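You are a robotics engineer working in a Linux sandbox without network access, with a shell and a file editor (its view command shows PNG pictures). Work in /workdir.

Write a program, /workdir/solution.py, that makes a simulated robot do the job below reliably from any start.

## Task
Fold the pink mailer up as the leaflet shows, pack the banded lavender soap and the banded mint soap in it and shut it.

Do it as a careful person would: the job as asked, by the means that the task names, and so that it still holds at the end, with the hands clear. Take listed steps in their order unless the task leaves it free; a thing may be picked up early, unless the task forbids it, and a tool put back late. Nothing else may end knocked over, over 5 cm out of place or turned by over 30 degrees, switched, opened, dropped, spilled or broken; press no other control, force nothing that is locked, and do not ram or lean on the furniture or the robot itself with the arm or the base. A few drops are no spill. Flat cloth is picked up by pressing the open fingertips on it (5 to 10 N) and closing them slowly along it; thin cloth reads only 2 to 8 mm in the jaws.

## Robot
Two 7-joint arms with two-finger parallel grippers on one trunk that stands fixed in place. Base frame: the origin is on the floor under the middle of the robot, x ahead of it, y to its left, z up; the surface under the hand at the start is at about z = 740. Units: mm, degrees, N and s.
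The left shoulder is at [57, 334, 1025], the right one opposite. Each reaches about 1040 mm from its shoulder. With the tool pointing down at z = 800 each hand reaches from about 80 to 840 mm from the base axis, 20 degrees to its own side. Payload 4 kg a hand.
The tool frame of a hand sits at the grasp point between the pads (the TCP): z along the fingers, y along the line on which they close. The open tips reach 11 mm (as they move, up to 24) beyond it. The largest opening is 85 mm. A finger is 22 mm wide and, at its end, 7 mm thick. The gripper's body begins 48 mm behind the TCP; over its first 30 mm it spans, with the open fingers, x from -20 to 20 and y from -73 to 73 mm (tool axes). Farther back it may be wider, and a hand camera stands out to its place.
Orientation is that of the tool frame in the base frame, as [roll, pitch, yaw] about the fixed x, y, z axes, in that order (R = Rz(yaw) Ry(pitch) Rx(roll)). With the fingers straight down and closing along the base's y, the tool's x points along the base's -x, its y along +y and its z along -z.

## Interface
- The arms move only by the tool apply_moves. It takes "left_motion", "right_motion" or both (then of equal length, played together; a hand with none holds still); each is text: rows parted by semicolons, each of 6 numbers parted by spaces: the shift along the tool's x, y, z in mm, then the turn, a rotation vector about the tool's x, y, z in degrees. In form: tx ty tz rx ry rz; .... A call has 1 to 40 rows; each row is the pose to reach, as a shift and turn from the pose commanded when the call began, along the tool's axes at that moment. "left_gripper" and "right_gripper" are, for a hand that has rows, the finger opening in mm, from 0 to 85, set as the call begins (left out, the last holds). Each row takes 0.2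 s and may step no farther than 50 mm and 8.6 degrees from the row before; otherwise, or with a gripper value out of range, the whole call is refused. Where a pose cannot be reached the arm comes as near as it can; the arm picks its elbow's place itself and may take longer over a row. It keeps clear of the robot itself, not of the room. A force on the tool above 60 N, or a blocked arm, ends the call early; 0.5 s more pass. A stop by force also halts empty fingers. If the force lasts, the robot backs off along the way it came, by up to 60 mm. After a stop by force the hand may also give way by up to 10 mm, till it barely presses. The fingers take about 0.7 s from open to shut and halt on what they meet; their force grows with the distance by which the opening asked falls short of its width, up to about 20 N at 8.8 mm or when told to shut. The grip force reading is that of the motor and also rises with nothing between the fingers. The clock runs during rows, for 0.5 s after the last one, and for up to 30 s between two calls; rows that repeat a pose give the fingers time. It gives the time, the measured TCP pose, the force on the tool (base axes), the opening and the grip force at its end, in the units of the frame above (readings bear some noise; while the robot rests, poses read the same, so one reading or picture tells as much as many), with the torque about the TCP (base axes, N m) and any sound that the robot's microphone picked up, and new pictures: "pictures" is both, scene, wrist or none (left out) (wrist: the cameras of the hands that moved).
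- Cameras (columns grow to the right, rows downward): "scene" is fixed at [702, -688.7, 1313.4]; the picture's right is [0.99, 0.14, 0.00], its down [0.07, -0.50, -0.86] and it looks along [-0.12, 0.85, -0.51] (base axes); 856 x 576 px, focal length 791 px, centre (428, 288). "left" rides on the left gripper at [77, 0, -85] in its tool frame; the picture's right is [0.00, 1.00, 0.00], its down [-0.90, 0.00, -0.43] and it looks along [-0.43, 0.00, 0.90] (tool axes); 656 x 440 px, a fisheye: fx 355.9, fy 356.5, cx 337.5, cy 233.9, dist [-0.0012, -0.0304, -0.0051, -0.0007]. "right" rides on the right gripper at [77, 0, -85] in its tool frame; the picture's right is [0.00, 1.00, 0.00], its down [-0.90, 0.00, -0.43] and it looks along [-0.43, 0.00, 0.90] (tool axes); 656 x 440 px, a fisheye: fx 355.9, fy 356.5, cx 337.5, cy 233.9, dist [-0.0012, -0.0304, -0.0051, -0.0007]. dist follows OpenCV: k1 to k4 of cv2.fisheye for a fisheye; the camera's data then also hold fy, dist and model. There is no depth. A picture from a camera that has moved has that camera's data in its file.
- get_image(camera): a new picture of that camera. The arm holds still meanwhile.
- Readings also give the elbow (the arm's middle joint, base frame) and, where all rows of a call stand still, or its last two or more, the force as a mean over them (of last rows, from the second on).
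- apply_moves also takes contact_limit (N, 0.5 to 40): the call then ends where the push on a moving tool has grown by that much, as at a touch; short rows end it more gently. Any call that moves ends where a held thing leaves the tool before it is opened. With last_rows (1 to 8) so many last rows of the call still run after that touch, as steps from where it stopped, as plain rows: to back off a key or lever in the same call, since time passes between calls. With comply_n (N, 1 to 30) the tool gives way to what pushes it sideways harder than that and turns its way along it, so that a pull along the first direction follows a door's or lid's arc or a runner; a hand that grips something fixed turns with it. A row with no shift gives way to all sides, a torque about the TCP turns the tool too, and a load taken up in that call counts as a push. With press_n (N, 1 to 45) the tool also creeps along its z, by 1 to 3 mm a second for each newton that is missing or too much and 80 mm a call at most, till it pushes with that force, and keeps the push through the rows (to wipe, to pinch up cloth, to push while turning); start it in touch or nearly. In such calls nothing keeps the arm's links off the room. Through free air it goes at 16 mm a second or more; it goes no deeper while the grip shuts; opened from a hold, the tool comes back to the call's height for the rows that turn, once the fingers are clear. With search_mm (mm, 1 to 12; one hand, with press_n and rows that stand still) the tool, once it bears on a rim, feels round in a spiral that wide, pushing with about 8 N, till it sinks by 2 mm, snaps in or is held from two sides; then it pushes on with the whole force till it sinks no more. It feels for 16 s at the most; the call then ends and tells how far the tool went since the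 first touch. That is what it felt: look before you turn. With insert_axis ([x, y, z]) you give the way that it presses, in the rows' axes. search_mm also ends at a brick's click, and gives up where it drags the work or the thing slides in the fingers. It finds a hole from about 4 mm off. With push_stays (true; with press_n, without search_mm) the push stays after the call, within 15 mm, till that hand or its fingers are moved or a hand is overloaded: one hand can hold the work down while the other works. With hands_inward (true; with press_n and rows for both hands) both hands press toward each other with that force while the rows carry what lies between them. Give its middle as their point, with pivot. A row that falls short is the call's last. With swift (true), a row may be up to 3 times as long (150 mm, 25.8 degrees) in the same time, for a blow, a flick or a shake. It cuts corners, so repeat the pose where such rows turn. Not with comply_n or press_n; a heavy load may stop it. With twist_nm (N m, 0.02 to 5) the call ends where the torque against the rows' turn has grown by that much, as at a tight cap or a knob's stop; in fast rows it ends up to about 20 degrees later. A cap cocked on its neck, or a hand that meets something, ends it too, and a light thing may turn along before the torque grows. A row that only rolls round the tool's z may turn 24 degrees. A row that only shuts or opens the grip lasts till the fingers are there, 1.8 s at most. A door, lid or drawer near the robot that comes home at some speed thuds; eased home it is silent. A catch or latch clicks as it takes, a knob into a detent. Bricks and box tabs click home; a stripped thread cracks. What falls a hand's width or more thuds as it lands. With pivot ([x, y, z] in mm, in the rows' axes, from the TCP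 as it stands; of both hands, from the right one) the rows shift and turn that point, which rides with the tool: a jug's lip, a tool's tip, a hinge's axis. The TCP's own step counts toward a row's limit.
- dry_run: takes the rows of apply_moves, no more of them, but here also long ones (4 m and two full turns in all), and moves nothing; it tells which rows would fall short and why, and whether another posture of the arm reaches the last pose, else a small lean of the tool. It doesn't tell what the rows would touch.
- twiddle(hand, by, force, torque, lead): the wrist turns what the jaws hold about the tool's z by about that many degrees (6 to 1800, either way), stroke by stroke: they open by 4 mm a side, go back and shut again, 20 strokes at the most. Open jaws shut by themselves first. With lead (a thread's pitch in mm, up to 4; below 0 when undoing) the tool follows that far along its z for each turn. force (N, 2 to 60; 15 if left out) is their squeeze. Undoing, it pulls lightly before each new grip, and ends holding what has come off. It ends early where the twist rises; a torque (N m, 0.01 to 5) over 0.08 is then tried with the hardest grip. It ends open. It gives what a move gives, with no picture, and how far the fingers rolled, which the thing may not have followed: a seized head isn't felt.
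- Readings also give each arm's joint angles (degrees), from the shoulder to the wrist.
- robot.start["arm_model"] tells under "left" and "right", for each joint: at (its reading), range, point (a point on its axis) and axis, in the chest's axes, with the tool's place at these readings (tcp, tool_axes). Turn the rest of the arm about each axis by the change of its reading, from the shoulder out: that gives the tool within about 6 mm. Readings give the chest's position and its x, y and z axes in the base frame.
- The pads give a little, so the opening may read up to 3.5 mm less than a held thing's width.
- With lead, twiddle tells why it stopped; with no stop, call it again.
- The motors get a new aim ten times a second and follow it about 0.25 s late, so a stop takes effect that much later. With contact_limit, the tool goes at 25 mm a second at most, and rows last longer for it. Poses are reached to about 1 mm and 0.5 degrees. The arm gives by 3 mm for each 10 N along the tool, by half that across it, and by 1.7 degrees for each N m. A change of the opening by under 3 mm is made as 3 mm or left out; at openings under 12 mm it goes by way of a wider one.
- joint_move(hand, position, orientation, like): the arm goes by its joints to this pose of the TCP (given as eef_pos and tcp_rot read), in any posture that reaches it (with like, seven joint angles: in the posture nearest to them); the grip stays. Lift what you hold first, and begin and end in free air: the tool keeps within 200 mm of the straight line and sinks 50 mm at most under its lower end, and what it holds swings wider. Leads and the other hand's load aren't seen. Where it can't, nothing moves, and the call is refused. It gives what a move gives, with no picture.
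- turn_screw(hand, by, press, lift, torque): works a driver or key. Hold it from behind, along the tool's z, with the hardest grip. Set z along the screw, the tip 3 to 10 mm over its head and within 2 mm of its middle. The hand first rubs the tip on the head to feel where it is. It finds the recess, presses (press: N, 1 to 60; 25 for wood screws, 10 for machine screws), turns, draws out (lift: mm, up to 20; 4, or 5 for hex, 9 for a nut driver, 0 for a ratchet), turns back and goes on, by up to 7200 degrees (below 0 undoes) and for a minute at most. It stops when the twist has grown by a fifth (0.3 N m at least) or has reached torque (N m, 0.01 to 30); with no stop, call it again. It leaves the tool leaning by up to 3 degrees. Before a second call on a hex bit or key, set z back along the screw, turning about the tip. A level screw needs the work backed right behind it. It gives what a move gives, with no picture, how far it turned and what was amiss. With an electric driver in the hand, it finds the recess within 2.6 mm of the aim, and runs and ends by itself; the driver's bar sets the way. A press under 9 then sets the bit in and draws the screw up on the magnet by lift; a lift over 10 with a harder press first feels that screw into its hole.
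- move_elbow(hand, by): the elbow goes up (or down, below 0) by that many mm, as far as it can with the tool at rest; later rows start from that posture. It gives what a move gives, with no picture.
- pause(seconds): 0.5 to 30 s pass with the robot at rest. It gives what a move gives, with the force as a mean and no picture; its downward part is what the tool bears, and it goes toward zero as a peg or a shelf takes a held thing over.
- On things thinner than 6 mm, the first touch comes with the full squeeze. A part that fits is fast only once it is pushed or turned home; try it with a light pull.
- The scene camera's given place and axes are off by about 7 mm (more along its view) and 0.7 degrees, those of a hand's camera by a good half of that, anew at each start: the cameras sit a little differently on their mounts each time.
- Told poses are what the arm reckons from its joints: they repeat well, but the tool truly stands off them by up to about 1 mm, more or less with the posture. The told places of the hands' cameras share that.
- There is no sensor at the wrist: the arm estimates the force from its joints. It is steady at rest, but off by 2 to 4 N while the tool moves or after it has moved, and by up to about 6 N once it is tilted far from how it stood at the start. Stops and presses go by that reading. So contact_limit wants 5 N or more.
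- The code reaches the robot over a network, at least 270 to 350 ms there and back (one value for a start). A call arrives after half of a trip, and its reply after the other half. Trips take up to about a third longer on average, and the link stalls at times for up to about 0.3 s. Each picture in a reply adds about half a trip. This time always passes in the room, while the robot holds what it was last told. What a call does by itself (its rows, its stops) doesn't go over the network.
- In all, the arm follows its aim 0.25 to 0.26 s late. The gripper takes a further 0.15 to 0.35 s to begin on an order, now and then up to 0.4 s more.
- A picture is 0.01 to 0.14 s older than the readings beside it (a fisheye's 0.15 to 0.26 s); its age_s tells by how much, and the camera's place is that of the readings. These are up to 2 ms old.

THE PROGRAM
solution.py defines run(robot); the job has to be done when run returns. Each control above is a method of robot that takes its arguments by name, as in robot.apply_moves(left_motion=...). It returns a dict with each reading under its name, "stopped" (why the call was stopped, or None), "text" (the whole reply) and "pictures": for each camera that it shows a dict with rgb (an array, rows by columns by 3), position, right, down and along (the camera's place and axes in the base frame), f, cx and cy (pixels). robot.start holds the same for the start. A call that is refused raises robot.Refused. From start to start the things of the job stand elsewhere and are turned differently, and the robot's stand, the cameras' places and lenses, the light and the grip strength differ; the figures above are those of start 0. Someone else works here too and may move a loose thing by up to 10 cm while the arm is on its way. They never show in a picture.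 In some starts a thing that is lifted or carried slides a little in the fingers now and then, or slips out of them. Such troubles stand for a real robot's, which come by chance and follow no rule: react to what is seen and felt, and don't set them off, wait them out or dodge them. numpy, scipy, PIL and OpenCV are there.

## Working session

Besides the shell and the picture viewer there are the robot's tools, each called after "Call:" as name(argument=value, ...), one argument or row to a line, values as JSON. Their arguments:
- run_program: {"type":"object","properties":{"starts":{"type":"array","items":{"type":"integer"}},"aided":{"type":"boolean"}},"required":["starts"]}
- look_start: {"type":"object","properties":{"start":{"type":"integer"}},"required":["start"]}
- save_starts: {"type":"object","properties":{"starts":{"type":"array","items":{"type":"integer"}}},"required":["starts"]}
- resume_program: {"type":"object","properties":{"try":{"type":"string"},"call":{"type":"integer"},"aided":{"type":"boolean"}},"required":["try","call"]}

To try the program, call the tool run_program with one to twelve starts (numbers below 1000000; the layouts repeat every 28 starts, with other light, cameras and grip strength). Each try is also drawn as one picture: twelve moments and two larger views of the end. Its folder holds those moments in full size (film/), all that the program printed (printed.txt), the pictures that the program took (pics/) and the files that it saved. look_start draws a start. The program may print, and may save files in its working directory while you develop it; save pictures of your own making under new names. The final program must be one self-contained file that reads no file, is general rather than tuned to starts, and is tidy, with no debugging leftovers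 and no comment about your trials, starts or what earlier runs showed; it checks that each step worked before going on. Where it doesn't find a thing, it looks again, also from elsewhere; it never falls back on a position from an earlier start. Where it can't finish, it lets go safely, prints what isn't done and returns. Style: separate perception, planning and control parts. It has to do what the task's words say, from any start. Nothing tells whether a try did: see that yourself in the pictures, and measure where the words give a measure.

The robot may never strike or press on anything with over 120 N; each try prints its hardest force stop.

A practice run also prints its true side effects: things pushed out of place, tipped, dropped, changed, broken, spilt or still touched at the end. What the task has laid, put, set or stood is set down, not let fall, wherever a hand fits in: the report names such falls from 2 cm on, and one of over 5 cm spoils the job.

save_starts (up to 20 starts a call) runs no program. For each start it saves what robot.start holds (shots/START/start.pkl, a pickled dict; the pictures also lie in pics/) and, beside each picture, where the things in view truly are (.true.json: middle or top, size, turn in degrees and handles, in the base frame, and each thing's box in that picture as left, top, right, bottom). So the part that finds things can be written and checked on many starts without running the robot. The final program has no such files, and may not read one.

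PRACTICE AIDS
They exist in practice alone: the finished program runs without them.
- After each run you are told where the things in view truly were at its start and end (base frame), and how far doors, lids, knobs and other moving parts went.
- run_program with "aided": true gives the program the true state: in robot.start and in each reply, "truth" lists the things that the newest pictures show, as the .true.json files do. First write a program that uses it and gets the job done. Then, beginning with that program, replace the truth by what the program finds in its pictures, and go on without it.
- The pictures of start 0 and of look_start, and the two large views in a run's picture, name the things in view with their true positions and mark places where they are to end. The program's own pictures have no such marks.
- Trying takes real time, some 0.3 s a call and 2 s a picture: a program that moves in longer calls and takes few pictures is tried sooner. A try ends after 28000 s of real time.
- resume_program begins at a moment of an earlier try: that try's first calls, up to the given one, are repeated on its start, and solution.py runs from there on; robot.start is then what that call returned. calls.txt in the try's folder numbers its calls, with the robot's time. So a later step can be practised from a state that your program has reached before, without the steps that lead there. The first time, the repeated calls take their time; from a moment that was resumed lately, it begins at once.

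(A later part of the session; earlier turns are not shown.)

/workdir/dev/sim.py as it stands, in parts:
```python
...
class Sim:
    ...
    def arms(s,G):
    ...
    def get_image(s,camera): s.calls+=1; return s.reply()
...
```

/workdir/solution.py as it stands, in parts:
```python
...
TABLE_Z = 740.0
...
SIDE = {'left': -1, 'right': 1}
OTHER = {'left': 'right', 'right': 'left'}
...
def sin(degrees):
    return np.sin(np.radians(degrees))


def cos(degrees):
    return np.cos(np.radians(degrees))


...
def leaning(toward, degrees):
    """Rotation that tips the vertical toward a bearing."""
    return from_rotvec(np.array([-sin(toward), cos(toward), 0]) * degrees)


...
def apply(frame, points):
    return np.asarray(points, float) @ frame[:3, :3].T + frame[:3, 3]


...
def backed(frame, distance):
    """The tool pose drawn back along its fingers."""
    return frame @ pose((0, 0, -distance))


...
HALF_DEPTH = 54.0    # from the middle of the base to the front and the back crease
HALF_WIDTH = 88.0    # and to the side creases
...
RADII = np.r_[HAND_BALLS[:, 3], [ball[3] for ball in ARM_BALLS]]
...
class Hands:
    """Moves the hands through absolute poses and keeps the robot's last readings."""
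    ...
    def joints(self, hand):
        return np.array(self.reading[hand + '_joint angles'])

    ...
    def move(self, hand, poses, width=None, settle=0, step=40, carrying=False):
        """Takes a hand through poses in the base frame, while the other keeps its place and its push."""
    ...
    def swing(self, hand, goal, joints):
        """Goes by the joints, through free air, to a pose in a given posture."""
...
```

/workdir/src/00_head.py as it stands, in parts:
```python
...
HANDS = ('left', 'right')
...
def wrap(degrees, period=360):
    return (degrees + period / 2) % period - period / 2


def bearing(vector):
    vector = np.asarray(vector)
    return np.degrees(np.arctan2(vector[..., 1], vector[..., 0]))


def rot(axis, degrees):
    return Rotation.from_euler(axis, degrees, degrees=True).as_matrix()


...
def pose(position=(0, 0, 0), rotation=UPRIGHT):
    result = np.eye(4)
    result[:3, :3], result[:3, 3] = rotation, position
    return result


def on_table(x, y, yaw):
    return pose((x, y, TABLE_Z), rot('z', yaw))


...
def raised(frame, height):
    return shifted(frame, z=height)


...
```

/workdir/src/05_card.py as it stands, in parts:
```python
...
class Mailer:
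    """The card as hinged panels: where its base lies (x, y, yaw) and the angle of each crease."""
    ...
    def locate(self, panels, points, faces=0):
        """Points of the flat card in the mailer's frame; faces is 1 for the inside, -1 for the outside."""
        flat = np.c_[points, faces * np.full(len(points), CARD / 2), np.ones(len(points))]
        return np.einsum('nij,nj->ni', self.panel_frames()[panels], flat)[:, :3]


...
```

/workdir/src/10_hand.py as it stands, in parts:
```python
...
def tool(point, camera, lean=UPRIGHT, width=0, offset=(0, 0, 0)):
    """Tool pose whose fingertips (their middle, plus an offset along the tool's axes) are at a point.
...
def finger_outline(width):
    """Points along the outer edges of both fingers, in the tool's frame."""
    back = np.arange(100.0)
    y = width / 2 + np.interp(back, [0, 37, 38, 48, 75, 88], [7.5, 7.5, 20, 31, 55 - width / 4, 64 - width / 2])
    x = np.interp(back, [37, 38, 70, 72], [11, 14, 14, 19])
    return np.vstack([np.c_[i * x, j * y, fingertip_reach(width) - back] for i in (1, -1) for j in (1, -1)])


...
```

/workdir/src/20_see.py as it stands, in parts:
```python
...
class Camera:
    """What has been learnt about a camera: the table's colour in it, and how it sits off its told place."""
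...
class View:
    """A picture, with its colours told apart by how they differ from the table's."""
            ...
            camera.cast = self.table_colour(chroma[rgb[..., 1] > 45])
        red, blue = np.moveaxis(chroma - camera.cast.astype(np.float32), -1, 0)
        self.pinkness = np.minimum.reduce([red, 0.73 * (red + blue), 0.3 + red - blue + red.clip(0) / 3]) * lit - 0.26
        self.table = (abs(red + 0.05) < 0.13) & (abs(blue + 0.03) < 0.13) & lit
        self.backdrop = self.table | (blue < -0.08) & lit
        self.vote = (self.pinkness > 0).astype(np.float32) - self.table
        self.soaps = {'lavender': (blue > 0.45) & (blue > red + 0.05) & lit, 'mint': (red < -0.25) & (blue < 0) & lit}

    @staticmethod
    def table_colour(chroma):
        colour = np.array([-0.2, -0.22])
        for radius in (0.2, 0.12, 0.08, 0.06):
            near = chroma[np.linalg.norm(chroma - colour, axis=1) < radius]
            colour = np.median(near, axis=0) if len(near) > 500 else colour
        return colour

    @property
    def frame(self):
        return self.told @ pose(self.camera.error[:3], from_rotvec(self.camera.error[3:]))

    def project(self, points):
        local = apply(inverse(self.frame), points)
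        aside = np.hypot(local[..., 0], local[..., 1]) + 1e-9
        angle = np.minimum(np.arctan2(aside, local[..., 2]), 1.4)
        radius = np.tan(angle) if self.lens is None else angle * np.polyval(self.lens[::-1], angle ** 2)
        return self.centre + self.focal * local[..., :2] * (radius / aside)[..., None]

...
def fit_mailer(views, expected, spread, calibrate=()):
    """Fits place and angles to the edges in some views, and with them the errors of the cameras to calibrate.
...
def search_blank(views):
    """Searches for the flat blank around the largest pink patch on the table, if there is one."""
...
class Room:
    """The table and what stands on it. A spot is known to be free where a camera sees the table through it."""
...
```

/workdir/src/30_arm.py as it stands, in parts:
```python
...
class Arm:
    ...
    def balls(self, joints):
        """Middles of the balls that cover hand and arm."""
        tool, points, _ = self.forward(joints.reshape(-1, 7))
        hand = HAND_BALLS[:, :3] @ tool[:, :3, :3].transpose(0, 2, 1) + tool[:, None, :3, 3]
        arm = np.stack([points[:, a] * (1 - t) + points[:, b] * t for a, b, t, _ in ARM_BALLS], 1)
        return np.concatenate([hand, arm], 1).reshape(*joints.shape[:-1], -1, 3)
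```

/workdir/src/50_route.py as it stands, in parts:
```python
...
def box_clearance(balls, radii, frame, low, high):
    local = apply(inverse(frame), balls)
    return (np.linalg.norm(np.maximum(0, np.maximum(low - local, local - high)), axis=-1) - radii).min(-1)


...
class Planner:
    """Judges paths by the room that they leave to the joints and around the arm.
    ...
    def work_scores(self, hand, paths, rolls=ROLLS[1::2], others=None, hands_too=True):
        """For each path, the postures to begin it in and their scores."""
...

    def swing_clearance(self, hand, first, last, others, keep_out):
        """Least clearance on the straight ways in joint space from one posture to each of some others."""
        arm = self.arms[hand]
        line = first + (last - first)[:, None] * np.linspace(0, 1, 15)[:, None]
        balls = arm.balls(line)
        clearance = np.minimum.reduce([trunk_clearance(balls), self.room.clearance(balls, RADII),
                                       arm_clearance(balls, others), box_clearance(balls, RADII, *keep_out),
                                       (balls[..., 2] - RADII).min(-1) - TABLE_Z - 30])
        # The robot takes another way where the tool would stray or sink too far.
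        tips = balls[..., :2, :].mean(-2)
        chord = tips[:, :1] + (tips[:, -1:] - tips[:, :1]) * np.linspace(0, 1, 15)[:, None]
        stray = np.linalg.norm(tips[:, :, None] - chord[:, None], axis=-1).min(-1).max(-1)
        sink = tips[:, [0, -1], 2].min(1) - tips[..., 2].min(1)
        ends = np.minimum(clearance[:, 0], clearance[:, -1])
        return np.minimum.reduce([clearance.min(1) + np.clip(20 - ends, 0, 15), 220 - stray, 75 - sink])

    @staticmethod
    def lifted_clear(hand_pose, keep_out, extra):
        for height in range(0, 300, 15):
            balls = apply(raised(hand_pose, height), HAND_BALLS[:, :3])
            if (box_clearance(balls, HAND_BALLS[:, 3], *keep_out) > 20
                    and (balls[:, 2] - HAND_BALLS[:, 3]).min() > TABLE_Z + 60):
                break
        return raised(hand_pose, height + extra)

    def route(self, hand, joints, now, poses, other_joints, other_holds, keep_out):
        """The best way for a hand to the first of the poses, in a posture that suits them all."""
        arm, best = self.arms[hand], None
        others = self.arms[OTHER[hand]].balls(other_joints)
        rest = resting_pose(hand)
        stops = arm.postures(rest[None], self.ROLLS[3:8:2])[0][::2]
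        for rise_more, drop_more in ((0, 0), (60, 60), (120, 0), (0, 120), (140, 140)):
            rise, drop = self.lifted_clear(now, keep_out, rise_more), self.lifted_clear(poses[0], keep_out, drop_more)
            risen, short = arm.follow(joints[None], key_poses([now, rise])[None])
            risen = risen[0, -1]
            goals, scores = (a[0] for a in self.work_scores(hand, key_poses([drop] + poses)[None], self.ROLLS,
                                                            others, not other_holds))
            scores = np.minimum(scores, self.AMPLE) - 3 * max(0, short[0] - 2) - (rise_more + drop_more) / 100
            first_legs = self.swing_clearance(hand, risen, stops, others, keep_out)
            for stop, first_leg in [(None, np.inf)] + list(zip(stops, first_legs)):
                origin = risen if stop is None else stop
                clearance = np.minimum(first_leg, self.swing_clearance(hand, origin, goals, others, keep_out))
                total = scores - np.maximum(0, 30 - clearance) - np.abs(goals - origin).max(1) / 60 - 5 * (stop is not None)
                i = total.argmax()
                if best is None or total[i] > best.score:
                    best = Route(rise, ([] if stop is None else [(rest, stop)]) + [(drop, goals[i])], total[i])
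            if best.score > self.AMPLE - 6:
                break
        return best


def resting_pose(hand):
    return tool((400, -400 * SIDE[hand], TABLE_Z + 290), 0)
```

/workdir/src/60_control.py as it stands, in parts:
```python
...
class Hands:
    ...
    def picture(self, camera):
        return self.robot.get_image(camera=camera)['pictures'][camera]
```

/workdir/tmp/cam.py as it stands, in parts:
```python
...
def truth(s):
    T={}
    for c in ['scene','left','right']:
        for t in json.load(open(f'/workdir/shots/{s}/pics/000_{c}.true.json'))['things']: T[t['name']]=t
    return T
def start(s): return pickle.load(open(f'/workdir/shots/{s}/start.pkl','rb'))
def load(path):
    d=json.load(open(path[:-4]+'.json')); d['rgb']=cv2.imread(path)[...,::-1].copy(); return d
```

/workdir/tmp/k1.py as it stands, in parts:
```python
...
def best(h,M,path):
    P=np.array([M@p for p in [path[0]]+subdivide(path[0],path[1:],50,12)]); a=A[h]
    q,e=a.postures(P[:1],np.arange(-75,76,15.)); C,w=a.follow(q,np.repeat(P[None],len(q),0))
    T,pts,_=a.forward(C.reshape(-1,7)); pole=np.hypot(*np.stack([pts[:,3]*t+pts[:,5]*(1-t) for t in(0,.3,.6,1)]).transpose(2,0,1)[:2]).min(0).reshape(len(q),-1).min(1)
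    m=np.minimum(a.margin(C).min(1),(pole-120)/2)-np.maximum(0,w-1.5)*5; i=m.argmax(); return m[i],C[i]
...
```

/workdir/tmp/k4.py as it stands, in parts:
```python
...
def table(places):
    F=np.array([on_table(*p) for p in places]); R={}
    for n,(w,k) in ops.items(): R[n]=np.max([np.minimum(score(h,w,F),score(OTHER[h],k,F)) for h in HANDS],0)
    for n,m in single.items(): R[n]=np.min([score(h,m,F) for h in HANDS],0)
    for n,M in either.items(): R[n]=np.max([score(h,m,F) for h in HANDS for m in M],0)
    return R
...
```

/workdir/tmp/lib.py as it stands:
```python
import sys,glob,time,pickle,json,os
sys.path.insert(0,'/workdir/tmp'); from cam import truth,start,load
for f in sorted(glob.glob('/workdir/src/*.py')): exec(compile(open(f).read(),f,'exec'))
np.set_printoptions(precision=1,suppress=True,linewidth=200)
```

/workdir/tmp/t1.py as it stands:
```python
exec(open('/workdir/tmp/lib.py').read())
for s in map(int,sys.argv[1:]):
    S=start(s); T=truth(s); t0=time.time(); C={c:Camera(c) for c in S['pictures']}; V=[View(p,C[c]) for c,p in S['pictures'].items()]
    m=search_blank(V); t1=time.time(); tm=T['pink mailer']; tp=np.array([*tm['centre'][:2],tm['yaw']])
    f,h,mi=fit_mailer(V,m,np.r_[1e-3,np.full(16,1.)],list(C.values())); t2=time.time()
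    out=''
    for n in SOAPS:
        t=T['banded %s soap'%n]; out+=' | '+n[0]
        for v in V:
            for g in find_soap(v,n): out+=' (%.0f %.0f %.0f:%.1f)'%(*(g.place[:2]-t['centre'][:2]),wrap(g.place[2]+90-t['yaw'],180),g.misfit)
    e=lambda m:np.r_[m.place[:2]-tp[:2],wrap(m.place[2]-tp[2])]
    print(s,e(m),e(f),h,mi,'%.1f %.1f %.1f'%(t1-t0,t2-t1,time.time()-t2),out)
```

View /workdir/tmp/a.png

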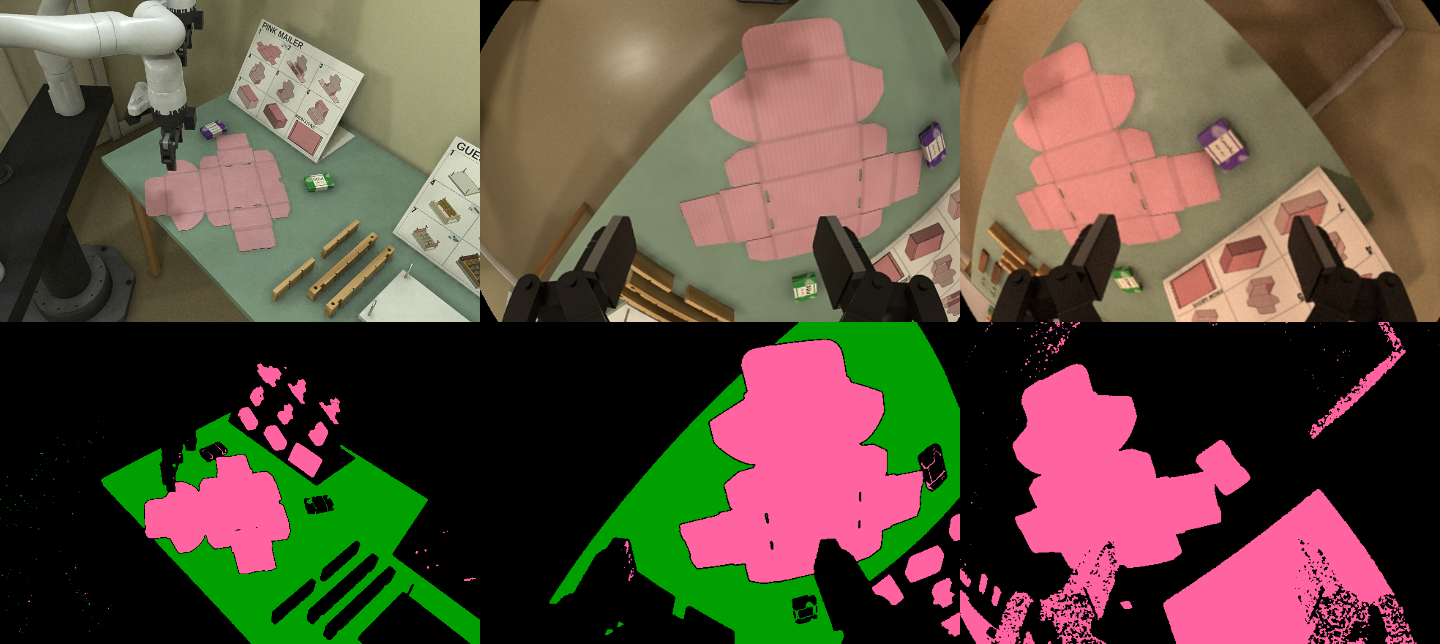

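```bash
cd /workdir && python3 - <<'E'
s=open('src/20_see.py').read()
a=s.index("    @staticmethod\n    def table_colour"); b=s.index("    @property\n    def frame(self):\n        return self.told")
s=s[:a]+'''    @staticmethod
    def table_colour(chroma):
        """The least red of the colours that fill much of the picture."""
        bins = np.arange(-0.8, 0.8, 0.02)
        shares = ndimage.uniform_filter(np.histogram2d(*chroma.T, bins=bins)[0], 5) * 25 / len(chroma)
        peaks = np.argwhere((shares == ndimage.maximum_filter(shares, 5)) & (shares >= min(0.05, shares.max())))
        return np.median(chroma[np.linalg.norm(chroma - bins[peaks[0]] - 0.01, axis=1) < 0.07], axis=0)

'''+s[b:]
open('src/20_see.py','w').write(s)
E
python3 - <<'E'
exec(open('/workdir/tmp/lib.py').read())
for s in list(range(28))+list(range(100,120)):
    S=start(s); o=''
    for c,p in S['pictures'].items():
        C=Camera(c); v=View(p,C); o+=' %d,%d %.2f'%(*(C.cast*100),v.table.mean())
    print(s,o,end=' ;' if s%3<2 else '\n')
E
python3 tmp/t1.py 24
```

```text
0  -6,-23 0.21 -13,-18 0.22 -4,-22 0.31 ;1  -10,-18 0.25 -16,-14 0.22 -13,-14 0.34 ;2  -13,-16 0.26 -13,-16 0.36 -12,-18 0.31
3  -13,-16 0.25 -9,-17 0.23 -10,-16 0.32 ;4  -18,-15 0.20 -14,-21 0.19 -17,-16 0.33 ;5  -13,-20 0.22 -11,-18 0.21 -9,-17 0.20
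6  -7,-22 0.21 -3,-24 0.22 -12,-18 0.27 ;7  -15,-18 0.18 -13,-19 0.19 -8,-21 0.30 ;8  -7,-25 0.22 -7,-26 0.41 -8,-25 0.33
9  -11,-19 0.21 -9,-21 0.34 -11,-19 0.33 ;10  -9,-24 0.11 -12,-21 0.20 -9,-20 0.23 ;11  -18,-15 0.16 -14,-17 0.18 -15,-18 0.25
12  -12,-20 0.18 -12,-18 0.25 -7,-19 0.23 ;13  -9,-17 0.20 -12,-14 0.22 -13,-16 0.22 ;14  -13,-24 0.20 -12,-23 0.20 -9,-24 0.23
15  -6,-22 0.18 -10,-21 0.26 -4,-21 0.31 ;16  -6,-19 0.17 -12,-16 0.23 -12,-19 0.31 ;17  -12,-20 0.21 -7,-24 0.19 -8,-24 0.26
18  -16,-18 0.23 -17,-15 0.24 -13,-18 0.30 ;19  -14,-20 0.23 -13,-20 0.34 -15,-18 0.14 ;20  -11,-23 0.26 -8,-24 0.36 -13,-21 0.30
21  -7,-25 0.21 -10,-24 0.10 -6,-28 0.33 ;22  -12,-21 0.10 -5,-22 0.39 -10,-20 0.24 ;23  -8,-22 0.20 -10,-20 0.34 -9,-21 0.25
24  -17,-18 0.20 -8,-23 0.24 6,-27 0.28 ;25  -4,-22 0.19 -9,-17 0.19 -9,-20 0.26 ;26  -18,-11 0.29 -9,-15 0.41 -8,-14 0.11
27  -13,-19 0.23 -15,-16 0.20 -10,-18 0.21 ;100  -12,-21 0.21 -11,-21 0.20 -11,-20 0.29 ;101  -10,-18 0.23 -11,-16 0.23 -10,-16 0.26
102  -10,-22 0.18 -7,-23 0.24 -6,-22 0.25 ;103  -13,-19 0.14 -8,-23 0.34 -10,-20 0.13 ;104  -8,-27 0.18 -11,-25 0.35 -9,-27 0.30
105  -8,-27 0.22 -7,-26 0.10 -10,-22 0.28 ;106  -7,-21 0.23 -7,-20 0.38 -8,-21 0.21 ;107  -11,-23 0.16 -11,-22 0.34 -12,-20 0.26
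108  -11,-21 0.18 -13,-21 0.22 -12,-18 0.30 ;109  -10,-19 0.19 -8,-23 0.18 -9,-18 0.27 ;110  -9,-21 0.19 -5,-24 0.30 -12,-19 0.12
111  -13,-22 0.22 -14,-19 0.19 -11,-20 0.23 ;112  -10,-22 0.24 -11,-22 0.22 -13,-21 0.30 ;113  -11,-20 0.20 -13,-19 0.21 -6,-19 0.29
114  -11,-17 0.20 -5,-25 0.39 -16,-18 0.28 ;115  -12,-16 0.22 -11,-18 0.23 -17,-12 0.30 ;116  -12,-19 0.20 -9,-20 0.18 -8,-19 0.32
117  -10,-23 0.17 -12,-19 0.26 -7,-19 0.19 ;118  -11,-22 0.21 -10,-20 0.22 -14,-20 0.29 ;119  -8,-23 0.21 -1,-27 0.20 -12,-18 0.27
24 [-4.6 -1.  -0.5] [-2.7 -1.1  0.1] 648 1 0.6 0.3 0.0  | l (-3 1 -1:1.4) (-2 -1 -4:1.7) (-2 -3 2:1.5) | m (-5 -1 -1:1.2) (-5 -2 -1:1.9) (-3 -4 2:1.3)
```

```bash
cd /workdir && cat > tmp/k5.py <<'E'
exec(open('/workdir/tmp/lib.py').read())
class NoRoom:
    def clearance(s,balls,radii): return np.full(balls.shape[:-2],500.)
P=Planner(start(22),NoRoom())
for s in range(28):
    T=truth(s); o='%2d'%s
    for n in SOAPS:
        t=T['banded %s soap'%n]; c=np.array(t['centre']); best={}
        for h in HANDS:
            d=c[:2]-P.arms[h].shoulder[:2]; u=bearing(d)
            for kind,turn in (('W',0),('L',90)):
                a=u+wrap(t['yaw']+turn-u,180); F=on_table(c[0],c[1],a-90)
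                for tilt in (0,22,35,50,58):
                    for side in (0,) :
                        paths=np.array([[F@raised(tool((0,0,7.5),cam,rot('x',tilt),50),z) for z in (100,50,0)] for cam in (90,-90)[:1 if tilt>25 else 2]])
                        sc=P.work_scores(h,paths)[1].max()
                        if sc>8 and (kind not in best or best[kind][0]>tilt): best[kind]=(tilt,h[0],np.linalg.norm(d),wrap(t['yaw']-u,180))
        o+=' | %s %4d %4d '%(n[0],*c[:2])+' '.join('%s:%d%s d%d a%d'%(k,*v) for k,v in best.items() if k=='W' or best.get('W',[99])[0]>22)
    print(o)
E
python3 tmp/k5.py
```

```text
 0 | l  449  228 W:0l d402 a57 | m  881   -4 W:35l d886 a1
 1 | l  511  240 W:0l d459 a-66 | m  954  -66 W:50r d932 a-16
 2 | l  446  253 W:0l d393 a-81 | m  686 -225 W:0r d634 a62
 3 | l  510  286 W:0l d452 a-8 | m  800  -71 W:35l d841 a-6 L:22r d784 a-54
 4 | l  547  275 W:0l d489 a50 | m  770 -160 W:22r d730 a-51
 5 | l  648  257 W:0l d592 a-34 | m  870 -145 W:35r d830 a-17
 6 | l  620  296 W:0l d560 a-30 | m  877 -110 L:35r d846 a-86
 7 | l  511  240 W:0l d459 a56 | m  840 -193 L:22r d792 a47 W:35r d792 a47
 8 | l  568  215 W:0l d520 a61 | m  749 -240 W:0r d694 a-55
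 9 | l  453  244 W:0l d402 a-39 | m  593 -259 W:0r d537 a87
10 | l  521  294 W:0l d462 a-28 | m  846 -166 W:22r d803 a-9
11 | l  498  163 W:0l d468 a-43 | m  840 -223 L:22r d787 a74
12 | l  595  119 W:0l d574 a51 | m  932 -185 L:35r d884 a68
13 | l  509  318 W:0l d449 a49 | m  906    4 W:50l d906 a24
14 | l  523  285 W:0l d465 a-61 | m  857  -30 W:35l d874 a-24 L:35r d851 a-69
15 | l  512  309 W:0l d452 a-5 | m  837   33 W:50l d831 a-51 L:35l d831 a-51
16 | l  507  186 W:0l d469 a-62 | m  861 -213 L:22r d809 a-89
17 | l  538  186 W:0l d499 a27 | m  865 -112 L:50l d918 a58 W:35r d834 a14
18 | l  509  240 W:0l d457 a-35 | m  868  -20 W:35r d865 a-7
19 | l  605 -272 W:0r d548 a47 | m  695 -720 W:22r d745 a-43
20 | l  530  225 W:0l d481 a-75 | m  608 -255 W:0r d553 a10
21 | l  343  551 W:0l d358 a-28 | m  870  585 W:35l d849 a29
22 | l  627  276 W:0l d569 a-68 | m  683 -276 W:0r d625 a14
23 | l  515  246 W:0l d462 a67 | m  585 -204 W:0r d540 a22
24 | l  565  241 W:0l d512 a47 | m  897   29 W:50l d889 a35
25 | l  664  242 W:0l d610 a-10 | m  828 -148 W:22r d789 a-16
26 | l  553 -229 W:0r d503 a34 | m  695 -726 W:22r d748 a13
27 | l  530  140 W:0l d506 a60 | m  895 -185 L:50r d847 a47 W:50r d847 a47
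```

```bash
cd /workdir && python3 - <<'E'
s=open('src/50_route.py').read()
s=s.replace("        rest = resting_pose(hand)\n","        rest = self.resting_pose(hand, keep_out[0][:3, 3])\n")
a=s.index("\n\ndef resting_pose")
s=s[:a]+'''
    def resting_pose(self, hand, work):
        """High up, and turned outward from the work."""
        x, y, _ = self.arms[hand].shoulder
        away = np.clip(bearing(work[:2] - (x, y)) - 60 * SIDE[hand], -90, 90)
        return tool((x + 370 * cos(away), y + 370 * sin(away), TABLE_Z + 360), away)

    def look_pose(self, hand, target, camera, height):
        """Fingers pointing at a spot on the table from as nearly overhead as the arm allows."""
        toward = bearing(self.arms[hand].shoulder[:2] - target)
        leans, turns = np.reshape(np.meshgrid([0, 12, 24, 36, 48, 56], [0, -30, 30]), (2, -1))
        poses = np.array([backed(tool((*target, TABLE_Z), camera + turn, leaning(toward, lean)), height / cos(lean))
                          for lean, turn in zip(leans, turns)])
        scores = self.work_scores(hand, poses[:, None])[1].max(1)
        return poses[(np.minimum(scores, self.AMPLE) - leans / 4 - abs(turns) / 10).argmax()]


def keep_out(mailer):
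    """The box around all that stands up from the mailer: its frame and two corners."""
    points = mailer.locate(EDGE_PANELS, EDGE_POINTS)
    points = np.vstack([points[points[:, 2] > 15], [(-HALF_WIDTH, -HALF_DEPTH, 0), (HALF_WIDTH, HALF_DEPTH, 0)]])
    return mailer.frame, points.min(0), points.max(0)
'''
s=s.replace("def swing_clearance(self, hand, first, last, others, keep_out)","def swing_clearance(self, hand, first, last, others, box)").replace("box_clearance(balls, RADII, *keep_out)","box_clearance(balls, RADII, *box)")
s=s.replace("def lifted_clear(hand_pose, keep_out, extra)","def lifted_clear(hand_pose, box, extra)").replace("HAND_BALLS[:, 3], *keep_out)","HAND_BALLS[:, 3], *box)")
s=s.replace("other_joints, other_holds, keep_out):","other_joints, other_holds, mailer):").replace("        arm, best = self.arms[hand], None\n","        arm, box, best = self.arms[hand], keep_out(mailer), None\n")
s=s.replace("self.resting_pose(hand, keep_out[0][:3, 3])","self.resting_pose(hand, mailer.place)").replace(", keep_out, rise_more)",", box, rise_more)").replace(", keep_out, drop_more)",", box, drop_more)").replace("others, keep_out)","others, box)")
open('src/50_route.py','w').write(s)
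E
grep -n keep_out src/50_route.py
cat > tmp/survey_main.py <<'E'

import time,pickle,os
np.set_printoptions(precision=1, suppress=True, linewidth=200)
def run(robot):
    h=Hands(robot); P=Planner(robot.start,Room()); C={c:Camera(c) for c in robot.start['pictures']}; T0=time.time(); truths=[]
    V=[View(p,C[c]) for c,p in robot.start['pictures'].items()]
    m=search_blank(V); m,hi,mi=fit_mailer(V,m,np.r_[1e-3,np.full(16,1.)],list(C.values()))
    for c in C.values(): c.error=np.zeros(6)
    def travel(hand,p):
        t=time.time(); c=time.process_time(); r=P.route(hand,h.joints(hand),h.aim[hand],[p],h.joints(OTHER[hand]),False,m); log.append('%.0f/%d/%.1f/%.1f'%(r.score,len(r.swings),time.time()-t,time.process_time()-c))
        if r.rise[2,3]>h.aim[hand][2,3]+1: h.move(hand,[r.rise],step=45)
        for g,q in r.swings: h.swing(hand,g,q)
    def view(c):
        o=robot.get_image(camera=c); pics.append((c,o['pictures'][c])); truths.append(o.get('truth')); return View(o['pictures'][c],C[c])
    log=[]; pics=[]; V=[]
    for hand in HANDS: h.move(hand,[raised(h.aim[hand],TABLE_Z+370-h.aim[hand][2,3])],step=45)
    mid=apply(m.frame,(0,60,0))[:2]; u=bearing(mid)
    travel('right',P.resting_pose('right',m.place))
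    for hand in HANDS:
        s=-SIDE[hand]
        for dist,way,cam in ((0,0,180),(170,0,0),(150,90,90)):
            travel(hand,P.look_pose(hand,mid+dist*np.array([cos(u+s*way),sin(u+s*way)]),u+s*cam,380)); V.append(view(hand))
        travel(hand,P.resting_pose(hand,m.place))
    V.append(view('scene'))
    pickle.dump((pics,truths,{k:v for k,v in robot.start.items() if k!='pictures'}),open('survey.pkl','wb'))
    f,hi,mi=fit_mailer(V,m,np.r_[1e-3,np.full(16,1.)],list(C.values()))
    t=[t for t in truths[-1] if t['name']=='pink mailer'][0]
    print(f.place-(*t['centre'][:2],t['yaw']),hi,mi,' '.join(log),'t %.0f real %.0f'%(h.reading['time_s'],time.time()-T0),os.cpu_count())
E
cat src/0*.py src/10*.py src/20*.py src/30*.py src/40*.py src/50*.py src/60*.py tmp/survey_main.py > solution.py
```

```text
91:        arm, box, best = self.arms[hand], keep_out(mailer), None
130:def keep_out(mailer):
```

Call:
run_program(
  starts=[0,24],
  aided=true,
)

```text
start 0: the program ran to its end; ended at 62 s after 18 calls; force stops 0; side effects: none; picture: runs/036_start0/film.png
truly, at the start (base frame, mm): pink mailer middle [562.0, -2.0, 741.0], turned -56.0 degrees; banded lavender soap middle [449.0, 228.0, 749.0], turned 43.0 degrees; pink mailer inside top [565.0, 0.0, 743.0], turned -56.0 degrees; banded mint soap middle [881.0, -4.0, 749.0], turned -21.0 degrees; pink mailer left inner wall middle [455.0, 158.0, 741.0], turned to 0.0 degrees (shut 90.0, open 0.0); pink mailer right front ear middle [551.0, -140.0, 741.0], turned to -0.0 degrees (shut 90.0, open 0.0); pink mailer left wall top middle [475.0, 128.0, 741.0], turned to 0.0 degrees (shut 90.0, open 0.0); pink mailer left back ear middle [572.0, 136.0, 741.0], turned to 0.0 degrees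 (shut 90.0, open 0.0); pink mailer left outer wall middle [495.0, 99.0, 741.0], turned to -0.0 degrees (shut 90.0, open 0.0); pink mailer front wall middle [490.0, -50.0, 741.0], turned to 0.0 degrees (shut 90.0, open 0.0); pink mailer right outer wall middle [629.0, -103.0, 741.0], turned to -0.0 degrees (shut 90.0, open 0.0); pink mailer right wall top middle [649.0, -133.0, 741.0], turned to 0.0 degrees (shut 90.0, open 0.0); pink mailer right inner wall middle [668.0, -162.0, 741.0], turned to 0.0 degrees (shut 90.0, open 0.0); pink mailer left lid wing middle [648.0, 177.0, 741.0], turned to 0.0 degrees (shut 90.0, open 0.0); pink mailer left front ear middle [431.0, 41.0, 741.0], turned to -0.0 degrees (shut 90.0, open 0.0); leaflet middle [788.0, 326.0, 873.0], turned -44.0 degrees
truly, at the end (base frame, mm): pink mailer middle [562.0, -2.0, 741.0], turned -56.0 degrees; banded lavender soap middle [449.0, 228.0, 749.0], turned 43.0 degrees; pink mailer inside top [565.0, 0.0, 743.0], turned -56.0 degrees; banded mint soap middle [881.0, -4.0, 749.0], turned -21.0 degrees
truly, parts that move: pink mailer left inner wall turns from 90 (shut) to 0 (open) degrees: 0 at the start, 0 to 0 on the way, 0 at the end; pink mailer right front ear turns from 90 (shut) to 0 (open) degrees: -0 at the start, -0 to -0 on the way, -0 at the end; pink mailer left wall top turns from 90 (shut) to 0 (open) degrees: 0 at the start, 0 to 0 on the way, 0 at the end; pink mailer left back ear turns from 90 (shut) to 0 (open) degrees: 0 at the start, 0 to 0 on the way, 0 at the end; pink mailer left outer wall turns from 90 (shut) to 0 (open) degrees: -0 at the start, -0 to -0 on the way, -0 at the end; pink mailer front wall turns from 90 (shut) to 0 (open) degrees: 0 at the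 start, 0 to 0 on the way, 0 at the end; pink mailer right outer wall turns from 90 (shut) to 0 (open) degrees: -0 at the start, -0 to -0 on the way, -0 at the end; pink mailer right wall top turns from 90 (shut) to 0 (open) degrees: 0 at the start, 0 to 0 on the way, 0 at the end
[-0.5  0.2 -0. ] 1514 29 20/1/0.0/0.0 21/1/0.0/0.0 20/1/0.0/0.0 21/1/0.0/0.0 20/1/0.0/0.0 20/1/0.0/0.0 20/1/0.0/0.0 21/1/0.0/0.0 21/1/0.0/0.0 t 61 real 57 2

start 24: the program ran to its end; ended at 60 s after 18 calls; force stops 0; side effects: none; picture: runs/036_start24/film.png
truly, at the start (base frame, mm): pink mailer middle [674.0, 11.0, 741.0], turned 103.0 degrees; banded lavender soap middle [565.0, 241.0, 749.0], turned 38.0 degrees; pink mailer inside top [670.0, 10.0, 743.0], turned 103.0 degrees; banded mint soap middle [897.0, 29.0, 749.0], turned 16.0 degrees; pink mailer left lid wing middle [531.0, -126.0, 741.0], turned to 0.0 degrees (shut 90.0, open 0.0); pink mailer left back ear middle [617.0, -114.0, 741.0], turned to 0.0 degrees (shut 90.0, open 0.0); pink mailer lid middle [507.0, -28.0, 741.0], turned to -0.0 degrees (shut 90.0, open 0.0); pink mailer tuck flap middle [428.0, -47.0, 741.0], turned to -0.0 degrees (shut 90.0, open 0.0); pink mailer back wall middle [590.0, -9.0, 741.0], turned to -0.0 degrees (shut 90.0, open 0.0); pink mailer left outer wall middle [702.0, -107.0, 741.0], turned to -0.0 degrees (shut 90.0, open 0.0); pink mailer left wall top middle [710.0, -141.0, 741.0], turned to 0.0 degrees (shut 90.0, open 0.0); pink mailer right inner wall middle [630.0, 198.0, 741.0], turned to 0.0 degrees (shut 90.0, open 0.0); pink mailer right back ear middle [566.0, 98.0, 741.0], turned to 0.0 degrees (shut 90.0, open 0.0); pink mailer left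 inner wall middle [719.0, -176.0, 741.0], turned to 0.0 degrees (shut 90.0, open 0.0); pink mailer right lid wing middle [484.0, 70.0, 741.0], turned to 0.0 degrees (shut 90.0, open 0.0); pink mailer right wall top middle [638.0, 164.0, 741.0], turned to 0.0 degrees (shut 90.0, open 0.0)
truly, at the end (base frame, mm): pink mailer middle [674.0, 11.0, 741.0], turned 103.0 degrees; banded lavender soap middle [565.0, 241.0, 749.0], turned 38.0 degrees; pink mailer inside top [670.0, 10.0, 743.0], turned 103.0 degrees; banded mint soap middle [897.0, 29.0, 749.0], turned 16.0 degrees
truly, parts that move: pink mailer left lid wing turns from 90 (shut) to 0 (open) degrees: 0 at the start, 0 to 0 on the way, 0 at the end; pink mailer left back ear turns from 90 (shut) to 0 (open) degrees: 0 at the start, 0 to 0 on the way, 0 at the end; pink mailer lid turns from 90 (shut) to 0 (open) degrees: -0 at the start, -0 to -0 on the way, -0 at the end; pink mailer tuck flap turns from 90 (shut) to 0 (open) degrees: -0 at the start, -0 to -0 on the way, -0 at the end; pink mailer back wall turns from 90 (shut) to 0 (open) degrees: -0 at the start, -0 to -0 on the way, -0 at the end; pink mailer left outer wall turns from 90 (shut) to 0 (open) degrees: -0 at the start, -0 to -0 on the way, -0 at the end; pink mailer left wall top turns from 90 (shut) to 0 (open) degrees: 0 at the start, 0 to 0 on the way, 0 at the end; pink mailer right inner wall turns from 90 (shut) to 0 (open) degrees: 0 at the start, 0 to 0 on the way, 0 at the end
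[-0.   1.7  0.2] 1535 4 20/1/0.0/0.0 22/1/0.0/0.0 20/1/0.0/0.0 21/1/0.0/0.0 21/1/0.0/0.0 20/1/0.0/0.0 20/1/0.0/0.0 21/1/0.0/0.0 21/1/0.0/0.0 t 60 real 60 2
```

```bash
cd /workdir && ls runs/036_start0 && cat > tmp/t2.py <<'E'
exec(open('/workdir/tmp/lib.py').read())
def surveyed(s):
    f=sorted(glob.glob('/workdir/runs/*_start%d/survey.pkl'%s))[-1]; pics,truths,S=pickle.load(open(f,'rb'))
    T={t['name']:t for L in truths for t in L}; C={c:Camera(c) for c in('scene','left','right')}; V=[View(p,C[c]) for c,p in pics]
    t=T['pink mailer']; tp=np.array([*t['centre'][:2],t['yaw']])
    m,h,mi=fit_mailer(V,Mailer(tp+(4,-3,1)),np.r_[1e-3,np.full(16,1.)],list(C.values()))
    return S,T,C,V,m,tp,pics
def room_picture(R,m,T,k=3):
    h=R.heights; im=cv2.applyColorMap(np.clip(h/300*255,0,255).astype(np.uint8),cv2.COLORMAP_JET); im[h==0]=(60,60,60); im[(h==0)&(R.table>0)]=(150,190,150); im[h>900]=0
    im=cv2.resize(im[::-1,::-1][:, 30:-30],None,fx=k,fy=k,interpolation=cv2.INTER_NEAREST)
    px=lambda P:np.round(np.c_[(995-np.asarray(P)[:,1])/10*k,(1295-np.asarray(P)[:,0])/10*k]).astype(np.int32)
    def outline(m,col):
        P=apply(m.frame,m.locate(EDGE_PANELS,EDGE_POINTS))
        for i in range(17): cv2.polylines(im,[px(P[EDGE_PANELS==i])],True,col,1)
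    outline(m,(200,100,255))
    for n,t in T.items():
        if not n.startswith('pink'): cv2.polylines(im,[px(apply(on_table(*t['centre'][:2],t['yaw']),np.array([(1,1,0),(1,-1,0),(-1,-1,0),(-1,1,0)])*t['size']/2))],True,(255,255,255),1)
    return im,px,outline
if __name__=='__main__':
    out=[]
    for s in map(int,sys.argv[1:]):
        S,T,C,V,m,tp,pics=surveyed(s); t=time.time(); R=Room(V,m); print(s,m.place-tp,'room %.1f s'%(time.time()-t),[np.round(c.error,1) for c in C.values()],[tuple(np.round(View(p,Camera(c)).camera.cast*100)) for c,p in pics][:0])
        print('  casts',' '.join('%d,%d'%tuple(View(p,Camera(c)).camera.cast*100) for c,p in pics))
        im=room_picture(R,m,T)[0]; tiles=[cv2.resize(p['rgb'][...,::-1],(290,195)) for c,p in pics[:6]]
        out.append(np.hstack([np.vstack([np.hstack(tiles[:3]),np.hstack(tiles[3:])]),im]))
    cv2.imwrite('/workdir/tmp/a.png',np.vstack(out))
E
python3 tmp/t2.py 0 24
```

```text
calls.txt
film
film.png
pics
printed.txt
solution.py
survey.pkl
0 [-0.4  0.2 -0. ] room 0.6 s [array([ 2.3,  1.7, 11.8,  0.1, -0.2,  0.3]), array([-2.8, -2.4,  8. , -0.2,  0.1, -0.1]), array([-0.8, -2.3,  3.9, -0.2,  0.7, -0.1])] []
  casts -5,-23 -4,-22 -4,-22 -13,-18 -13,-17 -13,-18 -6,-23
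24 [-0.   1.8  0.2] room 0.6 s [array([-0.1, -0.3, -3.3, -0.4,  0.6, -0.2]), array([ 1.4, -0.8, -0.8, -0.2,  0.3, -0.3]), array([ 1.5, -0.1,  6.5, -0.2, -0. ,  0.2])] []
  casts 5,-28 5,-27 5,-28 -8,-23 -7,-22 -8,-23 -17,-18
```

View /workdir/tmp/a.png

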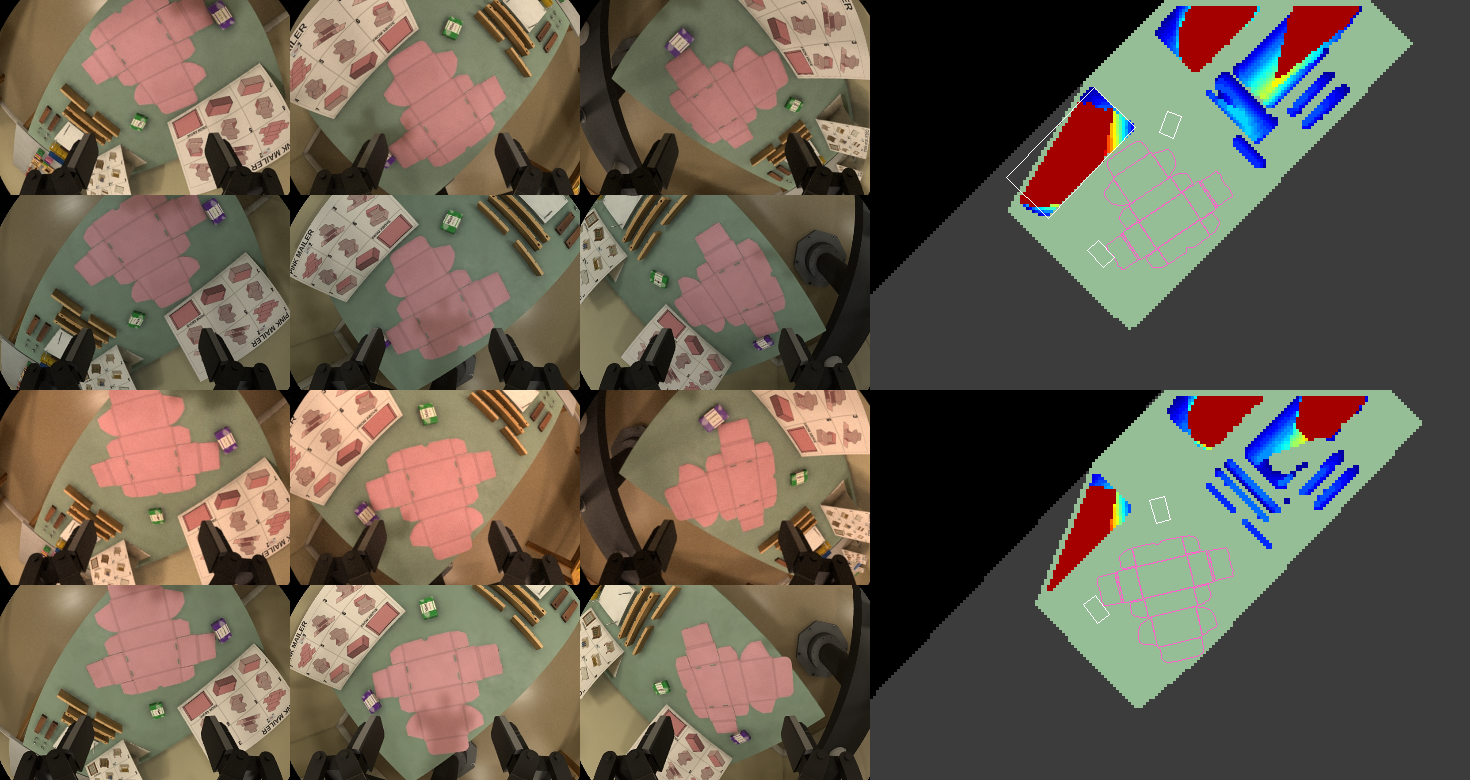

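```bash
cd /workdir && cp -r src keep/src_036 && python3 - <<'E'
exec(open('/workdir/tmp/lib.py').read())
# room for the fingers when a soap is laid in
for tilt,cam in ((22,90),(5,90),(10,-90)):
  for x0,lean in ((-7,15),(-10,15),(-12,15),(-11,12),(-13,18),(-12,20)):
    grip=tool((0,0,7.5),cam,rot('x',tilt),50); laid=pose((x0,0,3.5),rot('y',lean))@pose((-25,0,0))@grip; o=''
    for w in (50,58):
        P=apply(laid,finger_outline(w)); o+=' w%d wall %.1f soap %.1f low %.1f front %.1f|'%(w,79.6+P[P[:,2]<70,0].min(),-x0-P[P[:,2]<23,0].max(),P[:,2].min(),52.5+P[P[:,2]<68,1].min())
    print(tilt,cam,x0,lean,o)
E
grep -n "base\b" dev/steps.py | head -3; ls runs/031_start22/pics | head -40
```

```text
22 90 -7 15  w50 wall 6.5 soap 1.1 low 4.8 front 3.8| w58 wall 4.6 soap -2.9 low 5.2 front 3.9|
22 90 -10 15  w50 wall 3.5 soap 7.1 low 4.8 front 3.8| w58 wall 1.6 soap 3.1 low 5.2 front 3.9|
22 90 -12 15  w50 wall 1.5 soap 11.1 low 4.8 front 3.8| w58 wall -0.4 soap 7.1 low 5.2 front 3.9|
22 90 -11 12  w50 wall -1.6 soap 10.3 low 5.2 front 4.9| w58 wall -4.7 soap 6.3 low 5.9 front 5.1|
22 90 -13 18  w50 wall 6.3 soap 11.8 low 4.4 front 2.7| w58 wall 4.5 soap 7.8 low 4.6 front 2.4|
22 90 -12 20  w50 wall 11.1 soap 9.1 low 4.1 front 1.9| w58 wall 9.2 soap 4.9 low 4.1 front 1.7|
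5 90 -7 15  w50 wall 13.2 soap 1.2 low 7.9 front 27.3| w58 wall 11.4 soap -3.1 low 8.4 front 32.3|
5 90 -10 15  w50 wall 10.2 soap 7.2 low 7.9 front 27.3| w58 wall 8.4 soap 2.9 low 8.4 front 32.3|
5 90 -12 15  w50 wall 8.2 soap 11.2 low 7.9 front 27.3| w58 wall 6.4 soap 6.9 low 8.4 front 32.3|
5 90 -11 12  w50 wall 3.2 soap 10.2 low 8.3 front 32.6| w58 wall 1.4 soap 6.2 low 9.1 front 32.6|
5 90 -13 18  w50 wall 12.2 soap 11.9 low 7.4 front 27.0| w58 wall 10.4 soap 7.6 low 7.7 front 26.9|
5 90 -12 20  w50 wall 15.8 soap 8.9 low 7.1 front 26.8| w58 wall 12.6 soap 5.0 low 7.2 front 26.7|
10 -90 -7 15  w50 wall 11.9 soap 1.2 low 7.0 front 20.8| w58 wall 10.1 soap -3.0 low 7.5 front 20.8|
10 -90 -10 15  w50 wall 8.9 soap 7.2 low 7.0 front 20.8| w58 wall 7.1 soap 3.0 low 7.5 front 20.8|
10 -90 -12 15  w50 wall 6.9 soap 11.2 low 7.0 front 20.8| w58 wall 5.1 soap 7.0 low 7.5 front 20.8|
10 -90 -11 12  w50 wall 2.0 soap 10.2 low 7.4 front 23.9| w58 wall 0.2 soap 6.2 low 8.1 front 26.5|
10 -90 -13 18  w50 wall 10.9 soap 12.0 low 6.5 front 20.2| w58 wall 9.1 soap 7.7 low 6.8 front 20.1|
10 -90 -12 20  w50 wall 15.0 soap 9.0 low 6.2 front 19.9| w58 wall 12.3 soap 4.7 low 6.3 front 19.8|
126_scene.json
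126_scene.png
128_scene.json
128_scene.png
133_scene.json
133_scene.png
135_scene.json
135_scene.png
143_scene.json
143_scene.png
147_scene.json
147_scene.png
150_scene.json
150_scene.png
152_scene.json
152_scene.png
156_scene.json
156_scene.png
158_scene.json
158_scene.png
175_scene.json
175_scene.png
180_scene.json
180_scene.png
184_scene.json
184_scene.png
186_scene.json
186_scene.png
190_scene.json
190_scene.png
192_scene.json
192_scene.png
199_left.json
199_left.png
203_scene.json
203_scene.png
205_scene.json
205_scene.png
213_scene.json
213_scene.png
```

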